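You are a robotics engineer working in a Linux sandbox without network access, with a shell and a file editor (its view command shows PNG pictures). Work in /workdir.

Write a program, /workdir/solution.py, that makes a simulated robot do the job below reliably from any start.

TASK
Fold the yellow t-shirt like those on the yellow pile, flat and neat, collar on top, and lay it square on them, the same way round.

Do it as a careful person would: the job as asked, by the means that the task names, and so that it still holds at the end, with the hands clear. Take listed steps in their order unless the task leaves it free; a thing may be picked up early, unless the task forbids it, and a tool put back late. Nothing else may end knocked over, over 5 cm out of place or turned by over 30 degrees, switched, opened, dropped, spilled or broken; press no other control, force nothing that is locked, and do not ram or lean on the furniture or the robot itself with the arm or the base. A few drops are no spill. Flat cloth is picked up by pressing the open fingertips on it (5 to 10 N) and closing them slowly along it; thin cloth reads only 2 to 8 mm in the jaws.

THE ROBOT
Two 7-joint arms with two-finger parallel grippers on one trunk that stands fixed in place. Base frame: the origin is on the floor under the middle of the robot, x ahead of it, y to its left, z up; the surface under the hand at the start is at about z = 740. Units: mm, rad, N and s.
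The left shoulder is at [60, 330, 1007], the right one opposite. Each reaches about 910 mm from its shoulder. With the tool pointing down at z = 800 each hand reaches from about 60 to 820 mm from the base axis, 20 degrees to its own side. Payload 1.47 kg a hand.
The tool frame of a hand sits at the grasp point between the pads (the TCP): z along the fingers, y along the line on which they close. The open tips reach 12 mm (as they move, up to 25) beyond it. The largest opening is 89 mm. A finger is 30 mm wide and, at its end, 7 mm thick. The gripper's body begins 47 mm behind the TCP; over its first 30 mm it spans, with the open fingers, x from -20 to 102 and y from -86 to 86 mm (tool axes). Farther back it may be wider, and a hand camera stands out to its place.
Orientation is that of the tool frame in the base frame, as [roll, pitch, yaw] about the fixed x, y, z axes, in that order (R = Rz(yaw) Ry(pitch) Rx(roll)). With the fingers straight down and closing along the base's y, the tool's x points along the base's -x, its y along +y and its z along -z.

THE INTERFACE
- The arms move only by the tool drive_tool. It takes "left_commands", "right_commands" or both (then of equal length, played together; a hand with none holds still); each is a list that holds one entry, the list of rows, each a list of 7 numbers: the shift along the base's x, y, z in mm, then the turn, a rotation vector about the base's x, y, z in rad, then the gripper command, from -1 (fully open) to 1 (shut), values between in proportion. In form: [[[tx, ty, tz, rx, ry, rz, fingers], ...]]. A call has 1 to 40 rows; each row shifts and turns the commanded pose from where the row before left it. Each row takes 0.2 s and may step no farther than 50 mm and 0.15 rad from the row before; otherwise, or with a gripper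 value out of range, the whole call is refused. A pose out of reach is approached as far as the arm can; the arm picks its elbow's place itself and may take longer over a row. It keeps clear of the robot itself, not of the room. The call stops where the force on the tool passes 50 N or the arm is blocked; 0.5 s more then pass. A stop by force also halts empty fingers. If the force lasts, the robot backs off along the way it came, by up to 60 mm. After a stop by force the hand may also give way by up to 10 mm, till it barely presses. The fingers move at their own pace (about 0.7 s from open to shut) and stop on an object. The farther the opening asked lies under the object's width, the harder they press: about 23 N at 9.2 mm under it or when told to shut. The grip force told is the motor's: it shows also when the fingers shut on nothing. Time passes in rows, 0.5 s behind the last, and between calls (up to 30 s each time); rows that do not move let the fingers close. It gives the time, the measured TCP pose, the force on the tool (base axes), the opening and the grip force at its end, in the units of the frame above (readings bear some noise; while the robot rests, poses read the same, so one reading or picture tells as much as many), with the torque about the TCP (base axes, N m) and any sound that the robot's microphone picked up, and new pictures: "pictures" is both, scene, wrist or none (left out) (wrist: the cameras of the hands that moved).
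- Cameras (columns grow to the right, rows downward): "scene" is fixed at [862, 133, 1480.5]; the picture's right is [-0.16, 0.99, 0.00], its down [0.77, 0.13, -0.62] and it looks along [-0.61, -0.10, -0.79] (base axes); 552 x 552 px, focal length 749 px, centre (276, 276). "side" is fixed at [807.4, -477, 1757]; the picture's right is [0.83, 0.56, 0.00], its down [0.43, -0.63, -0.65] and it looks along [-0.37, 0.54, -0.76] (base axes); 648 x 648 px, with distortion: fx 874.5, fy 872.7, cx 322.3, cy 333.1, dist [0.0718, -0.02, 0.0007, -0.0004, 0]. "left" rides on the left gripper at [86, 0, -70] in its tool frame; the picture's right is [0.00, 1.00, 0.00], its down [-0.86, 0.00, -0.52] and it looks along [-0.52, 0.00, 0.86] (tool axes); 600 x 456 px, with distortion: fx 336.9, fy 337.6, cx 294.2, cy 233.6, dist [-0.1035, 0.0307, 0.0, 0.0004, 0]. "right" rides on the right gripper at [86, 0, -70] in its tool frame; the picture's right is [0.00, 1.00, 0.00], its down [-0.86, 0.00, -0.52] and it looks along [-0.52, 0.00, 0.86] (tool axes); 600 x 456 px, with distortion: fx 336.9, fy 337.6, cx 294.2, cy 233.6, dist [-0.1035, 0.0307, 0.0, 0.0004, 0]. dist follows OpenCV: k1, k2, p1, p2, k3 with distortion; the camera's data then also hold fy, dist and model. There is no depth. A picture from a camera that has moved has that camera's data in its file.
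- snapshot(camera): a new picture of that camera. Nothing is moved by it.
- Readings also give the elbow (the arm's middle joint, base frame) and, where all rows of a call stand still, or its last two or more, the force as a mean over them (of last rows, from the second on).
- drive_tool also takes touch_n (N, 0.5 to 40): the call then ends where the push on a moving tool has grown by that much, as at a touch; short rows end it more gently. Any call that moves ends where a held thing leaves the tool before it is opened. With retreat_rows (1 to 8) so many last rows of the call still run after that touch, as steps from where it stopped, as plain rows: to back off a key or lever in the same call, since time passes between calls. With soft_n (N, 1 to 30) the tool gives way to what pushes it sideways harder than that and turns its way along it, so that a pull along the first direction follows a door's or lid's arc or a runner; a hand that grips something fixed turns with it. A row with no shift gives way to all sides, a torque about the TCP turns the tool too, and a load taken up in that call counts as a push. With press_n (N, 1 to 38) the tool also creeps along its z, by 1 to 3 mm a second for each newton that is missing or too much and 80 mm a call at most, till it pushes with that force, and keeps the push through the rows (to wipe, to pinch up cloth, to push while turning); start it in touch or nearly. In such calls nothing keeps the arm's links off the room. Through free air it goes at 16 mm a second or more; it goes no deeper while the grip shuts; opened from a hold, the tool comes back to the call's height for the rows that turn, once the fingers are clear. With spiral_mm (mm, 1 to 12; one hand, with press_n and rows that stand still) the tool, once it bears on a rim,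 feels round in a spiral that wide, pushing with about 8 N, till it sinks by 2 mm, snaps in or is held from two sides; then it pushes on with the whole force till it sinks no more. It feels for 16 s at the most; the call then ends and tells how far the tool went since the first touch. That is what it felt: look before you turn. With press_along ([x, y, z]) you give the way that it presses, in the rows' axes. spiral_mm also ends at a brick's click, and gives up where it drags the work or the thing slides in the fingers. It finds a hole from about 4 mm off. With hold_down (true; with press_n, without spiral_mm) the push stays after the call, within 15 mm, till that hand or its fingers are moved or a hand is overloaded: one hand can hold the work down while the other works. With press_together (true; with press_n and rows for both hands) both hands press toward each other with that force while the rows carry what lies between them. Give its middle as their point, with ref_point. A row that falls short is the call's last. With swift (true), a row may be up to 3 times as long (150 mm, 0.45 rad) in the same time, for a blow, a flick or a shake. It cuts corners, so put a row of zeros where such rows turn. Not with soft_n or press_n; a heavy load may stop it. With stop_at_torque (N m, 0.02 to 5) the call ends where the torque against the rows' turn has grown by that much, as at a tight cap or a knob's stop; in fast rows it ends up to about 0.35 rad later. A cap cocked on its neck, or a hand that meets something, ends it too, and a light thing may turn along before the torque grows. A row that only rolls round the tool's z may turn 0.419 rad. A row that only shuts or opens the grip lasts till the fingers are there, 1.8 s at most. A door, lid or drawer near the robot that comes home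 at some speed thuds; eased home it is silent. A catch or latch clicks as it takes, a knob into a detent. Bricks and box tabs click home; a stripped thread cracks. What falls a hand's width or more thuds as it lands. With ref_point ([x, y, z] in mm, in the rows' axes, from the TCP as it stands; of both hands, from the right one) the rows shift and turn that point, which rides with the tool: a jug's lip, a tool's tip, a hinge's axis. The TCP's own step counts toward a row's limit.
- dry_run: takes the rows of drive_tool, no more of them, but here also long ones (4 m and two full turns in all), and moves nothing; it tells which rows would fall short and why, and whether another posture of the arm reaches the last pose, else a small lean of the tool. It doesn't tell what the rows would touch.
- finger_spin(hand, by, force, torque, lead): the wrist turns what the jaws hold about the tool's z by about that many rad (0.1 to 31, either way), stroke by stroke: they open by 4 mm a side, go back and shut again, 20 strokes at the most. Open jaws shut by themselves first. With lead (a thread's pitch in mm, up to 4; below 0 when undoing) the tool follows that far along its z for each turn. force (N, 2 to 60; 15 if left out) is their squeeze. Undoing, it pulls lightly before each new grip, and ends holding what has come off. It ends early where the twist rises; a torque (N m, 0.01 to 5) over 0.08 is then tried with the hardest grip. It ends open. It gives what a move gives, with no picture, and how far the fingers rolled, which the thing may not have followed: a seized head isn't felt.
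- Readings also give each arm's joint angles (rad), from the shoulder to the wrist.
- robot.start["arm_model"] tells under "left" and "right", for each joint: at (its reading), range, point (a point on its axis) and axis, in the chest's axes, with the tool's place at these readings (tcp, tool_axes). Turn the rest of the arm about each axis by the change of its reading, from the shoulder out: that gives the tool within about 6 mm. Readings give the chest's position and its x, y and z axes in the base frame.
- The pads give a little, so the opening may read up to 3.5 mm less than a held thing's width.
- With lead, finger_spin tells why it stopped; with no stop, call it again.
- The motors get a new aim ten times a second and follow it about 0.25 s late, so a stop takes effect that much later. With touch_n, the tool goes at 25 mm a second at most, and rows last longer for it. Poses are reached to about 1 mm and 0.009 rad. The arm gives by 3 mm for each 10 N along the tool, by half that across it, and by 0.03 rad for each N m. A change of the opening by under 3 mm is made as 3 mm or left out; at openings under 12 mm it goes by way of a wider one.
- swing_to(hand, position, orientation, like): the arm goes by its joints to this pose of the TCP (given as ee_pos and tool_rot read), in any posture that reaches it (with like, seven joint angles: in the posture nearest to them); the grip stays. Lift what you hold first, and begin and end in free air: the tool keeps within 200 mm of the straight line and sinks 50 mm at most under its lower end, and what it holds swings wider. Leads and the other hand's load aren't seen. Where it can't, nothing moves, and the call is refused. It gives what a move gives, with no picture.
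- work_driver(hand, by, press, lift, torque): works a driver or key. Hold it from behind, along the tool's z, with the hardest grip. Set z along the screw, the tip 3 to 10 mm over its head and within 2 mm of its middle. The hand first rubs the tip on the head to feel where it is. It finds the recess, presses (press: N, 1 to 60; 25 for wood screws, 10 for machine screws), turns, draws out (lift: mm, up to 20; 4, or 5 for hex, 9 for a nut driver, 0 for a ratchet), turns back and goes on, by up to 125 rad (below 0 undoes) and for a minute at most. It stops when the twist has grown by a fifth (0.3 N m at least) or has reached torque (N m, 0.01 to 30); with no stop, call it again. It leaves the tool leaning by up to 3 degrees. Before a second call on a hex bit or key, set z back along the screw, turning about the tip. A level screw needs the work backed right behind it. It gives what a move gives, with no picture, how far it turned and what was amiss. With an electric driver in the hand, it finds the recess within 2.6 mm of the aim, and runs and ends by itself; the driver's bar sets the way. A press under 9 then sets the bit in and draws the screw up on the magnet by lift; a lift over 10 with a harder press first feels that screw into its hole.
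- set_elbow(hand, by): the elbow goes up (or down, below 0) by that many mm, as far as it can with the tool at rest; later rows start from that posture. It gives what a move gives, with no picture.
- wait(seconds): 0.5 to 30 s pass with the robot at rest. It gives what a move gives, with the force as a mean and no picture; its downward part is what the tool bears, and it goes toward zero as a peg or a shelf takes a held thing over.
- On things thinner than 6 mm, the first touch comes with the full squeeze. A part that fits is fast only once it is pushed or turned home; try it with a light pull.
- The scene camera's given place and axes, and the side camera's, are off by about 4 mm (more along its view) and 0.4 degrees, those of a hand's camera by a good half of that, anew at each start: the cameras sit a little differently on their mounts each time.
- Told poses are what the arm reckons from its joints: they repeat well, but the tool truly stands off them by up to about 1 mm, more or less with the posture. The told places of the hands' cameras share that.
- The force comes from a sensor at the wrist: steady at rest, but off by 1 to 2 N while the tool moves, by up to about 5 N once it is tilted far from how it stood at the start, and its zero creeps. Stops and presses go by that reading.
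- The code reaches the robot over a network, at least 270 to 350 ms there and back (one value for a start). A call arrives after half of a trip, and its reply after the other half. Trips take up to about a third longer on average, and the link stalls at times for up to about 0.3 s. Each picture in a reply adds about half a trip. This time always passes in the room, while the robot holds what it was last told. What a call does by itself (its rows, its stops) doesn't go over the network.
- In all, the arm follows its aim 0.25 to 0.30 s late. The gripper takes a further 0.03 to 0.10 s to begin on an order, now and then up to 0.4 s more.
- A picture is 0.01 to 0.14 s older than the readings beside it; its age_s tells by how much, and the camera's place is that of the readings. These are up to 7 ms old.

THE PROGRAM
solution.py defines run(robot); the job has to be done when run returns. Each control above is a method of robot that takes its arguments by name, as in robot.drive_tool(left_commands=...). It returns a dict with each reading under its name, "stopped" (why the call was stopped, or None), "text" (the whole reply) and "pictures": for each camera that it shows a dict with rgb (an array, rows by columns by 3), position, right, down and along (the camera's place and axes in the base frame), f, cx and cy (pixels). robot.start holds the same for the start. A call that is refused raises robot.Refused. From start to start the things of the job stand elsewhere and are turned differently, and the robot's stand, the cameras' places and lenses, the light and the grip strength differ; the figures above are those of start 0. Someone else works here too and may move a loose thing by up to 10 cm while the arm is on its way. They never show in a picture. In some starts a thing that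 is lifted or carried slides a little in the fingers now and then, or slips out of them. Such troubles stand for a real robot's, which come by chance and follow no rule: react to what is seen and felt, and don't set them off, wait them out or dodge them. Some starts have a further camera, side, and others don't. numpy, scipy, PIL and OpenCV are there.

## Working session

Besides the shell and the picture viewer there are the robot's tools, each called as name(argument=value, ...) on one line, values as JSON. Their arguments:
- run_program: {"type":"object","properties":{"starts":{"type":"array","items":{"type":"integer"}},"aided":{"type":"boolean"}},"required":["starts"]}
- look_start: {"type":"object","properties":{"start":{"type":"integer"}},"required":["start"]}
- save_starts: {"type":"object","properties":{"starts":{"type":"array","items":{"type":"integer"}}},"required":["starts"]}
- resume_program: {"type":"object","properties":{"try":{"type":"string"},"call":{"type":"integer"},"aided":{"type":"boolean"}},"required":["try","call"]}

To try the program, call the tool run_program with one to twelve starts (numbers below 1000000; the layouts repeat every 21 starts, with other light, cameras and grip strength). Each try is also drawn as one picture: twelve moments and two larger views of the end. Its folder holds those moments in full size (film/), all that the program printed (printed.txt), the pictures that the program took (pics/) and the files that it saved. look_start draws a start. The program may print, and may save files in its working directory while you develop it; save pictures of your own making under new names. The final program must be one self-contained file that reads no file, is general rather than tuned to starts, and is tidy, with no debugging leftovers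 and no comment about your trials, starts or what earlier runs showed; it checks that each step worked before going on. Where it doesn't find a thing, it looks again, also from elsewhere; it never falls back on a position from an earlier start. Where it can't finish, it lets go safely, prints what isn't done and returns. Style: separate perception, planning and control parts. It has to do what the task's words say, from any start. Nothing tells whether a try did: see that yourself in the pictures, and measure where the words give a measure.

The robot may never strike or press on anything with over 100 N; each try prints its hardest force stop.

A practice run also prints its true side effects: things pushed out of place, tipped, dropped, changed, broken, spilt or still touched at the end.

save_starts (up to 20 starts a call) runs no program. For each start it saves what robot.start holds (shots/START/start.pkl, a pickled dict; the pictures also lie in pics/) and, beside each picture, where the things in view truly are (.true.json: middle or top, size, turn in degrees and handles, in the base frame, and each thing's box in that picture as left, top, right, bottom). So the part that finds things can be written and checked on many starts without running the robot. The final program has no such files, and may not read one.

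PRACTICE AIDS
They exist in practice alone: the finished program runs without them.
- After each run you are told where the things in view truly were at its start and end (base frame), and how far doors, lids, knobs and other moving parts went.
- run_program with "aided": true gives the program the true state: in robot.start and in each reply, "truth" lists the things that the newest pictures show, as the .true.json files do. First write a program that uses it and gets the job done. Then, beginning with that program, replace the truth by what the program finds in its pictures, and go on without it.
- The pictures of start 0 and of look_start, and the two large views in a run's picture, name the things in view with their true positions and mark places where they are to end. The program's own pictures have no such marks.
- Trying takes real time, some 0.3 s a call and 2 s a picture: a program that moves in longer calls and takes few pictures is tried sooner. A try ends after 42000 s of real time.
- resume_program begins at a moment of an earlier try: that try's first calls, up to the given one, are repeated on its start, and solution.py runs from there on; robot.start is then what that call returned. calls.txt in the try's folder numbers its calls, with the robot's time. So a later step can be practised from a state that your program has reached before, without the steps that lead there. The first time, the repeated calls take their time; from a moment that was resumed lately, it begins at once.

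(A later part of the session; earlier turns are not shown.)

```bash
cd /workdir && wc -l src/* && cat src/a_head* src/b_see*
```

```text
  122 src/a_head.py
  405 src/b_see.py
  533 src/c_plan.py
  191 src/d_ctrl.py
  391 src/e_job.py
 1642 total
"""Spread the crumpled t-shirt, fold it like those on the pile and lay it on them.

Points on the table are complex numbers, x + iy in the base frame, in mm.
A shirt's own frame has u across it and v towards its collar, written u + iv.
"""
from contextlib import suppress
from dataclasses import dataclass, replace
from itertools import permutations, product

import cv2
import numpy as np
from scipy import ndimage
from scipy.spatial import cKDTree
from scipy.spatial.distance import cdist
from scipy.spatial.transform import Rotation

P = dict(arc=150, extra=50, end=12, sleeve=0.7, takeup=10.0, takeup2=14.0, tension=3.0, layers=10.0, layers2=20.0,
         spine_h=24.0, still=5, shut=7, sweep=40.0, fold_inset=13.0, spine_open=50.0, rounds=11, pace=25, slack=6.0,
         tip_open=40.0, rise=1.0, chunk=10, start_h=10.0, over=22.0)
HANDS = ("left", "right")
TABLE_Z = 740.0

# Right half of the flat shirt's outline, from the middle of the neck to the middle of the hem.
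HALF_SHIRT = np.array([-13j, 15 - 12j, 30 - 9j, 40 - 5.5j, 49 - 0.5j, 54, 58 - 2.5j, 64 - 8j, 72 - 12.5j, 90 - 20j,
                       115 - 32j, 140 - 45j, 170 - 63j, 200 - 86j, 242 - 131j, 190 - 197j, 160 - 168j, 158 - 426j, -429j])
SHIRT_LENGTH = 428.0
HEM_HALF = 158.0

# A folded shirt of the pile, about its middle, and the red bow printed on it.
PILE_HALF = 92 + 112j
BOW_PLACE = -5.0 - 11.0j
BOW_AREA = 1450.0
PILE_HEIGHT = 41.0

# The folded shirt as it lies on the table. It gets longer by the cloth that is pinched up at its spine.
PACKET_LENGTH, PACKET_HEIGHT = 215.0, 20.0


class Setback(Exception):
    """A step did not work; the job goes on from a fresh look at the shirt."""


# ======================================================================================
# Geometry
# ======================================================================================

def unit(z):
    return z / np.maximum(np.abs(z), 1e-9)


def normed(vectors):
    return vectors / np.maximum(np.linalg.norm(vectors, axis=-1, keepdims=True), 1e-9)


def dot(a, b):
    return np.sum(a * b, -1, keepdims=True)


def pairs(z):
    """Complex points as an array of (x, y)."""
    return np.stack([np.real(z), np.imag(z)], -1)


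def in_space(z, height):
    """Complex points at a height over the table as an array of (x, y, z)."""
    return np.stack(np.broadcast_arrays(np.real(z), np.imag(z), TABLE_Z + height), -1)


def mirrored(z):
    """The same place on the other half of the shirt."""
    return -np.conj(z)


def box(half):
    """Corners of the rectangle about the origin that has this corner."""
    return np.array([half, mirrored(half), -half, np.conj(half)])


def resampled(line, step):
    """Evenly spaced points along a polyline."""
    run = np.concatenate([[0], np.cumsum(np.abs(np.diff(line)))])
    at = np.arange(0, run[-1], step)
    return np.interp(at, run, line.real) + 1j * np.interp(at, run, line.imag)


@dataclass
class Frame:
    """A place on the table: its origin and the direction of its u axis. Both may be arrays."""
    origin: complex
    turn: complex

    def world(self, local):
        return self.origin + self.turn * local

    def local(self, world):
        return (world - self.origin) / self.turn

    def __getitem__(self, index):
        return Frame(self.origin[index], self.turn[index])

    def off(self, other):
        """How far another frame lies from this one, and by how many rad it is turned."""
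        return np.abs(other.origin - self.origin), np.abs(np.angle(other.turn / self.turn))

    def is_near(self, other, distance, angle):
        gap, askew = self.off(other)
        return (gap < distance) & (askew < angle)


def frame_grid(x, y, angles):
    x, y, angles = (a.ravel() for a in np.meshgrid(x, y, angles))
    return Frame(x + 1j * y, np.exp(1j * angles))


def best_frame(local, world, weight=None):
    """The frame that brings the local points nearest to the world points (over the last axis)."""
    weight = np.ones(np.shape(local)[-1]) if weight is None else weight
    a = np.average(local, -1, weight)
    b = np.average(world, -1, weight)
    turn = unit(np.sum(weight * np.conj(local - a[..., None]) * (world - b[..., None]), -1))
    return Frame(b - turn * a, turn)


# ======================================================================================
# Perception
# ======================================================================================

CELL = 2.0
MAP_CORNER = 100 - 1000j
MAP_SHAPE = (550, 1000)
MAP = MAP_CORNER + CELL * (np.arange(MAP_SHAPE[0])[:, None] + 1j * np.arange(MAP_SHAPE[1]))
STEP = 2.0  # spacing of the points of an outline
SIDE_ROOM = 220.0  # free room over the next table, beyond the right end of this one


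def cells(z):
    """Row and column of the map for points on the table."""
    z = (z - MAP_CORNER) / CELL
    return (np.clip(np.rint(np.real(z)).astype(int), 0, MAP_SHAPE[0] - 1),
            np.clip(np.rint(np.imag(z)).astype(int), 0, MAP_SHAPE[1] - 1))


def hull_mask(points):
    mask = np.zeros(MAP_SHAPE, np.uint8)
    corners = np.stack(cells(points)[::-1], -1).astype(np.int32)
    return cv2.fillConvexPoly(mask, cv2.convexHull(corners), 1) > 0


def morphed(mask, operation, size):
    shape = cv2.getStructuringElement(cv2.MORPH_ELLIPSE, (size, size))
    return cv2.morphologyEx(mask.astype(np.uint8), operation, shape) > 0


def depth_in(mask):
    """How far each cell lies inside the mask, in mm; below zero outside it."""
    inner = cv2.distanceTransform(mask.astype(np.uint8), cv2.DIST_L2, 5)
    outer = cv2.distanceTransform((~mask).astype(np.uint8), cv2.DIST_L2, 5)
    return CELL * np.where(mask, inner - 0.5, 0.5 - outer)


def smoothed(values, mask, width):
    """A blur of the values that takes in only those within the mask."""
    return mask * cv2.GaussianBlur(values * mask, (0, 0), width) / np.maximum(cv2.GaussianBlur(1.0 * mask, (0, 0), width), 1e-3)


def blobs(mask, least_area):
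    """Connected parts of a mask, the largest first."""
    count, labels, stats, _ = cv2.connectedComponentsWithStats(mask.astype(np.uint8))
    areas = stats[1:, cv2.CC_STAT_AREA] * CELL ** 2
    return [labels == i + 1 for i in np.argsort(-areas) if areas[i] >= least_area]


class Photo:
    """A hand camera's picture, which can be laid out on the map at any height over the table."""

    def __init__(self, picture, tcp, axes, opening):
        self.picture = picture
        self.eye = np.asarray(picture["position"], float)
        self.rgb = cv2.GaussianBlur(picture["rgb"].astype(np.float32), (0, 0), 0.7)
        self.clear = np.ones(self.rgb.shape[:2], np.uint8)
        tip = finger_reach(opening) + 3
        for side in (-1, 1):
            finger = [(x, side * (opening / 2 + y), z) for x in (-18, 18)
                      for y, z in ((-4, tip), (12, tip), (-4, -55), (48, -55), (48, -30))]
            outline = cv2.convexHull(self.pixels(tcp + np.array(finger) @ axes.T).astype(np.int32))
            cv2.fillConvexPoly(self.clear, outline, 0)

    def pixels(self, points):
        p = self.picture
        ray = points - self.eye
        depth = np.maximum(ray @ p["along"], 1.0)
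        x = np.clip(ray @ p["right"] / depth, -1.4, 1.4)
        y = np.clip(ray @ p["down"] / depth, -1.4, 1.4)
        k1, k2, p1, p2, k3 = p.get("dist", np.zeros(5))
        r2 = x * x + y * y
        gain = 1 + r2 * (k1 + r2 * (k2 + r2 * k3))
        column = p["f"] * (x * gain + 2 * p1 * x * y + p2 * (r2 + 2 * x * x)) + p["cx"]
        row = p.get("fy", p["f"]) * (y * gain + p1 * (r2 + 2 * y * y) + 2 * p2 * x * y) + p["cy"]
        return np.stack([column, row], -1).astype(np.float32)

    def top_view(self, height):
        at = self.pixels(in_space(MAP, height))
        return TopView(cv2.remap(self.rgb, at, None, cv2.INTER_LINEAR, borderMode=cv2.BORDER_REPLICATE),
                       cv2.remap(self.clear, at, None, cv2.INTER_NEAREST) > 0)

    def hidden_by(self, corners, height):
        """The part of the table that a block with these corners covers or hides."""
        foot = self.eye[0] + 1j * self.eye[1]
        above = self.eye[2] - TABLE_Z
        return hull_mask(np.concatenate([corners, foot + (corners - foot) * above / (above - height)]))


class TopView:
    """Colours on the map, sorted into yellow cloth, red print and blue table."""

    def __init__(self, rgb, seen):
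        self.rgb, self.seen = rgb, seen
        r, g, b = np.moveaxis(rgb, -1, 0) + 1.0
        self.warmth = (r - b) / (r + b)
        warm = seen & (self.warmth > 0.15) & (r > 45)
        green = g / r
        yellowish = warm & (green > 0.72) & (green < 1.1)
        usual = np.median(green[yellowish]) if yellowish.sum() > 2000 else 0.85
        self.yellow = warm & (green > 0.82 * usual) & (green < 1.1)
        self.red = warm & (green < 0.74 * usual)
        self.blue = seen & (self.warmth < -0.05) & (b > g) & (b > 45)


class Table:
    """The part of the table top that has been seen so far."""

    def __init__(self):
        self.top = np.zeros(MAP_SHAPE, bool)
        self.margins = np.zeros(MAP_SHAPE)
        self.front = 0.0
        self.walls = -500.0, 500.0  # as far as is known, the room may end there

    def add(self, view):
        for part in blobs(morphed(view.blue, cv2.MORPH_OPEN, 11), 60000)[:1]:
            self.top = hull_mask(MAP[morphed(self.top | part, cv2.MORPH_GRADIENT, 3) & (self.top | part)])
            self.margins = depth_in(self.top)
            points = MAP[self.top]
            self.front = points.real.min()
            self.walls = min(points.imag.min() - SIDE_ROOM, self.walls[0]), max(points.imag.max(), self.walls[1])

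    def off_walls(self, points):
        return np.minimum(np.imag(points) - self.walls[0], self.walls[1] - np.imag(points))

    def margin(self, points):
        """How far points lie inside the table's edge."""
        return self.margins[cells(points)]


def find_piles(photo, table, height=PILE_HEIGHT):
    """Frames of all that looks like a folded shirt at this height: a whole bow on a rectangle of cloth."""
    view = photo.top_view(height)
    found = []
    for bow in blobs(morphed(view.red & table.top, cv2.MORPH_CLOSE, 3), 0.7 * BOW_AREA):
        points = MAP[bow]
        if len(points) * CELL ** 2 > 1.35 * BOW_AREA or not view.seen[morphed(bow, cv2.MORPH_DILATE, 5)].all():
            continue
        across = np.sqrt(unit(np.mean((points - points.mean()) ** 2)))
        frames = [Frame(points.mean() - turn * BOW_PLACE, turn) for turn in (across, -across)]
        lettering = (np.arange(-50, 51, 2)[:, None] + 1j * np.arange(-76, -52, 2)).ravel()
        if not all(view.seen[cells(frame.world(lettering))].mean() > 0.9 for frame in frames):
            continue
        frame = min(frames, key=lambda f: np.percentile(view.warmth[cells(f.world(lettering))], 15))
        rim = np.append(box(PILE_HALF), PILE_HALF)
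        inside, outside = (cells(frame.world(resampled(rim * scale, 4))) for scale in (0.75, 1.35))
        if view.blue[inside].mean() < 0.03 and view.yellow[outside].mean() < 0.45:
            found.append(frame)
    return found


def overhang(photo, table, pile, allowed):
    """The area of the cloth on the pile that reaches farther than allowed beyond the pile's edges."""
    yellow = morphed(photo.top_view(0).yellow & table.top, cv2.MORPH_OPEN, 3)
    room = photo.hidden_by(pile.world(box(PILE_HALF + allowed * (1 + 1j))), PILE_HEIGHT + PACKET_HEIGHT)
    return sum((part & ~room).sum() * CELL ** 2 for part in blobs(yellow, 6000) if (part & room).any())


@dataclass
class Form:
    """A shirt that lies square, flat or on its way to being folded."""
    frame: Frame
    length: float
    folded: dict  # for each side (1 or -1) that is folded in, how far its fold lies from the middle line

    @property
    def doubled(self):
        return self.length < 0.75 * SHIRT_LENGTH


class Cloth:
    """The loose shirt as it lies on the table, from one or more pictures."""

    def __init__(self, photos, table, pile):
        cloth, red, known, behind_pile = (np.zeros(MAP_SHAPE, bool) for _ in range(4))
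        light = np.zeros(MAP_SHAPE)
        self.pile_corners = pile.world(box(PILE_HALF + 12 + 12j))
        self.on_table = table.margins > 12
        for photo in photos:
            view = photo.top_view(4.0)
            hidden = photo.hidden_by(self.pile_corners, PILE_HEIGHT)
            new = view.seen & ~hidden & ~known
            cloth |= new & view.yellow
            red |= new & view.red & self.on_table
            light[new] = np.log(view.rgb[new].sum(-1) + 1) - np.log(np.median(view.rgb[view.yellow].sum(-1)) if view.yellow.any() else 1)
            known |= new
            behind_pile |= hidden
        parts = blobs(morphed(cloth & (table.margins > -40), cv2.MORPH_OPEN, 3), 6000)
        parts = [part for part in parts if table.top[part].mean() > 0.4]
        self.found = bool(parts)
        if not self.found:
            return
        self.mask = ndimage.binary_fill_holes(morphed(parts[0] | (red & hull_mask(MAP[parts[0]])), cv2.MORPH_CLOSE, 3))
        self.depths = depth_in(self.mask)
        self.area = self.mask.sum() * CELL ** 2
        self.middle = MAP[self.mask].mean()
        self.face_up = (red & self.mask).sum() * CELL ** 2 > 100
        self.unseen = MAP[morphed(self.mask, cv2.MORPH_DILATE, 5) & ~known & ~behind_pile]
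        self.creases = MAP[np.abs(smoothed(light, self.depths > 6, 2) - smoothed(light, self.depths > 6, 8)) > 0.05]
        self.outline = self.traced()
        self.tree = cKDTree(pairs(self.outline))

    # ---- the outline

    def traced(self):
        """The outline, clockwise as seen from above."""
        contours, _ = cv2.findContours(self.mask.astype(np.uint8), cv2.RETR_EXTERNAL, cv2.CHAIN_APPROX_NONE)
        columns, rows = max(contours, key=len)[:, 0].T
        line = ndimage.gaussian_filter1d(MAP[rows, columns], 1.0, mode="wrap")
        if np.sum(np.imag(np.conj(line) * np.roll(line, -1))) > 0:
            line = line[::-1]
        line = line + 0.5j * CELL * unit(np.roll(line, -1) - np.roll(line, 1))
        return resampled(np.append(line, line[0]), STEP)

    def depth(self, points):
        """How far points lie inside the outline."""
        return self.depths[cells(points)]

    def nearest(self, points):
        """Indices of the outline's points that are nearest to these."""
        return self.tree.query(pairs(points))[1]

    def onward(self, index, run):
        """The index of the outline's point so many mm farther clockwise."""
        return (index + np.rint(np.divide(run, STEP)).astype(int)) % len(self.outline)

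    def along(self, index, run=0.0):
        """The outline's point so many mm clockwise from the one with this index."""
        return self.outline[self.onward(index, run)]

    def inward(self, index, span=16.0):
        """The direction into the cloth at a point of the outline."""
        return -1j * unit(self.along(index, span) - self.along(index, -span))

    def tips(self, least_bend=0.7):
        """Indices of the corners that stand out of the outline."""
        index = np.arange(len(self.outline))
        before, after = self.outline - self.along(index, -36), self.along(index, 36) - self.outline
        bend = -np.angle(after / before)
        peaks = bend == ndimage.maximum_filter1d(bend, 25, mode="wrap")
        return index[peaks & (bend > least_bend)]

    def edge(self, frame, side, levels):
        """How far the cloth reaches to one side of a frame at these values of v."""
        local = frame.local(self.outline)
        near = np.abs(local.imag - np.asarray(levels)[..., None]) < 3
        return np.where(near, side * local.real, 0).max(-1)

    def end(self, frame, across):
        """The lowest v that the cloth reaches at these values of u."""
        return -self.edge(Frame(frame.origin, -1j * frame.turn), 1, across)

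    # ---- the shirt's parts

    def settle(self, shape, frame):
        """Move a frame so that its shape lies on the outline; gives the misfit and the frame."""
        for _ in range(20):
            index = self.nearest(frame.world(shape))
            gaps = np.abs(self.along(index) - frame.world(shape))
            frame = best_frame(shape, self.along(index), 1 / (1 + (gaps / 6) ** 2))
        askew = np.angle(-1j * frame.turn * (shape[6:] - shape[:-6]) / self.inward(index[3:-3], 6))
        return float(np.sqrt(np.mean(gaps ** 2) + np.mean((10 * askew) ** 2))), frame

    def matches(self, shape, most):
        """Frames that lay a stretch of the shirt's upper outline on this one, as (misfit, frame); the best first."""
        runs = self.along(np.arange(len(self.outline))[:, None], STEP * np.arange(len(shape)))
        frames = best_frame(shape, runs)
        rough = np.abs(frames[:, None].world(shape) - runs).mean(1)
        dips = np.flatnonzero(rough == ndimage.minimum_filter1d(rough, 15, mode="wrap"))
        fits = [self.settle(shape, frames[i]) for i in dips[np.argsort(rough[dips])[:8]]]
        return sorted((fit for fit in fits if fit[0] < most and self.depth(fit[1].world(CHEST)).min() > 0), key=lambda fit: fit[0])

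    def shoulders(self, arc, hem):
        """Indices of the outline's points that lie so far along the upper edge to the right and left of the neck, or None.

        The neck is found by the collar, which may be gathered, or else by a shoulder with its sleeve.
        """
        def doubt(frame):
            if hem is None:
                return 0.0
            return -0.8 if abs(frame.origin - np.mean(hem) - 1j * SHIRT_LENGTH * unit(hem[0] - hem[1])) < 60 else 0.8

        for shapes in (COLLAR_SHAPES, SHOULDER_SHAPES):
            fits = [(misfit + doubt(frame), frame, gathered) for shape, gathered in shapes for misfit, frame in self.matches(shape, 4.2)]
            misfit, frame, gathered = min(fits, key=lambda fit: fit[0], default=(np.inf, None, 0))
            if misfit < 3.4:
                return self.onward(self.nearest(frame.world(HALF_SHAPE[0])), np.array([1, -1]) * (arc - gathered))
        return None

    def hem(self, other_than=()):
        """The hem's corners, right and left as seen with the collar upward, if the hem lies out in the open."""
        found = []
        tips = [tip for tip in self.tips() if all(abs(self.along(tip) - point) > 70 for point in other_than)]
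        for first, second in product(tips, tips):
            right, left = self.along(first), self.along(second)
            run = STEP * ((second - first) % len(self.outline))
            if not 1.65 * HEM_HALF < abs(right - left) < 2.15 * HEM_HALF or run > 1.2 * abs(right - left):
                continue
            frame = Frame((right + left) / 2, unit(right - left))
            edge = frame.local(self.along(first, np.arange(0, run, 10))).imag
            up = np.arange(40, 170, 20)
            sides = np.append(frame.local(self.along(first, -up)), mirrored(frame.local(self.along(second, up))))
            misfit = max(np.abs(edge).max(), 0.7 * np.abs(sides.real - abs(right - left) / 2).max())
            if misfit < 26 and sides.imag.min() > 15:
                found.append((misfit, right, left))
        return min(found, key=lambda hem: hem[0])[1:] if found else None

    # ---- how far the folding has come

    def form(self, meant):
        """The shirt's form, or None if it does not lie square.

        A fold looks like a tuck under the shirt, so only the folds of the form that was meant count.
        """
        if meant is None:
            forms = [self.flat_form(collar) for _, collar in self.matches(COLLAR_SHAPE, 2.8)]
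        else:
            collars = [collar for _, collar in self.matches(COLLAR_SHAPE, 4.0) if collar.is_near(meant.frame, 120, 0.4)]
            forms = [self.folded_form(frame, meant.folded) for frame in collars + [meant.frame]]
        return next((form for form in forms if form is not None), None)

    def length(self, frame):
        return -np.median(self.end(frame, np.arange(-60, 61, 15)))

    def lies_open(self, frame, side):
        """Whether one side of the trunk is spread out."""
        trunk = side * TRUNK_SIDE.real + 1j * TRUNK_SIDE.imag
        return self.depth(frame.world(trunk)).min() > -10 and self.edge(frame, side, [-280, -330, -380]).max() < HEM_HALF + 25

    def flat_form(self, collar):
        hem = self.hem()
        if hem is None:
            return None
        frame = Frame(collar.origin, -1j * unit(collar.origin - np.mean(hem)))
        length = self.length(frame)
        askew = np.abs(np.angle(np.array([collar.turn, hem[0] - hem[1]]) / frame.turn)).max()
        width = sum(self.edge(frame, side, np.arange(-240, 15 - SHIRT_LENGTH, -20)) for side in (1, -1)).min()
        waviness = np.ptp(self.end(frame, np.arange(-130, 131, 10)))
        creases = frame.local(self.creases)
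        creased = np.sum((np.abs(creases.real) < 125) & (creases.imag < -45) & (creases.imag > 30 - length)) * CELL ** 2
        note("flat", float(askew), float(length), float(width), float(waviness), float(creased))
        if (askew < 0.12 and abs(length - SHIRT_LENGTH) < 16 and width > 2 * HEM_HALF - 14 and waviness < 15
                and (creased < 3300 or self.face_up) and all(self.lies_open(frame, side) for side in (1, -1))):
            return Form(frame, length, {})
        return None

    def folded_form(self, frame, sides):
        length = self.length(frame)
        if abs(length - SHIRT_LENGTH) > 26 and (len(sides) < 2 or abs(length - PACKET_LENGTH) > 24):
            return None
        levels = np.linspace(-55, 30 - length, 15)
        slopes = {}
        for side in sides:
            reach = self.edge(frame, side, levels)
            slope, offset = np.polyfit(levels, reach, 1)
            if np.abs(offset + slope * levels - reach).max() < 11 and abs(slope) < 0.15 and abs(reach[:4].mean() - PILE_HALF.real) < 22:
                slopes[side] = -side * slope
        if slopes:
            frame = Frame(frame.origin, frame.turn * np.exp(1j * np.mean(list(slopes.values()))))
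        if not all(self.lies_open(frame, side) for side in {1, -1} - set(slopes)):
            return None
        return Form(frame, length, {side: self.edge(frame, side, levels).mean() for side in slopes})

    # ---- where to take hold

    def inner_points(self):
        """Places all round the cloth, a little inside its edge."""
        index = np.arange(0, len(self.outline), max(len(self.outline) // 10, 1))
        return self.along(index) + 25 * self.inward(index)

    def corner_grip(self, frame, side, inset):
        """A place so far (u + iv) inside a lower corner, in the frame."""
        local = frame.local(self.outline)
        local = local[local.imag < local.imag.min() + 90]
        corner = local[np.argmax(side * local.real - local.imag)]
        reach = self.edge(frame, side, corner.imag + max(inset.imag, 18))
        return side * (reach - inset.real) + 1j * (self.end(frame, corner.real - side * max(inset.real, 18)) + inset.imag)

    def sleeve_grip(self, frame, side, inset):
        """A place so far inside the outer end of a sleeve's upper edge, in the frame."""
        local = frame.local(self.outline)
        index = np.argmax(side * local.real + P["sleeve"] * local.imag - 1e3 * ~self.on_table[cells(self.outline)])
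        return frame.local(self.along(index) + inset * self.inward(index))

    def still_at(self, photo, point):
        """Whether a closer picture shows the cloth about this point where it was."""
        view = photo.top_view(4.0)
        near = (np.abs(MAP - point) < 110) & self.on_table & ~photo.hidden_by(self.pile_corners, PILE_HEIGHT)
        changed = (view.blue & (self.depths > 14)) | (view.yellow & (self.depths < -26))
        return (near & changed).sum() * CELL ** 2 < 900


def both_halves(half):
    """A stretch of outline from the right half of it, which begins on the shirt's middle line."""
    return np.concatenate([mirrored(half[:0:-1]), half])


HALF_SHAPE = resampled(HALF_SHIRT, STEP)
COLLAR_SHAPE = both_halves(HALF_SHAPE[:43])
# Shapes by which the neck is found, each with the length of edge that is gathered up on either side of its middle.
COLLAR_SHAPES = [(both_halves(HALF_SHAPE[lost:43 + lost // 2] - HALF_SHAPE[lost].real), STEP * lost) for lost in (0, 4, 8)]
SHOULDER_SHAPES = [(HALF_SHAPE[12:185], 0.0), (mirrored(HALF_SHAPE[184:11:-1]), 0.0)]
CHEST = both_halves(np.array([-190j, 50 - 170j, 60 - 110j, 55 - 60j]))
TRUNK_SIDE = np.array([-15j, 50 - 3j, 90 - 21j, 120 - 38j, 138 - 80j, 142 - 170j, 140 - 250j, 138 - 330j, 130 - 395j])
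```

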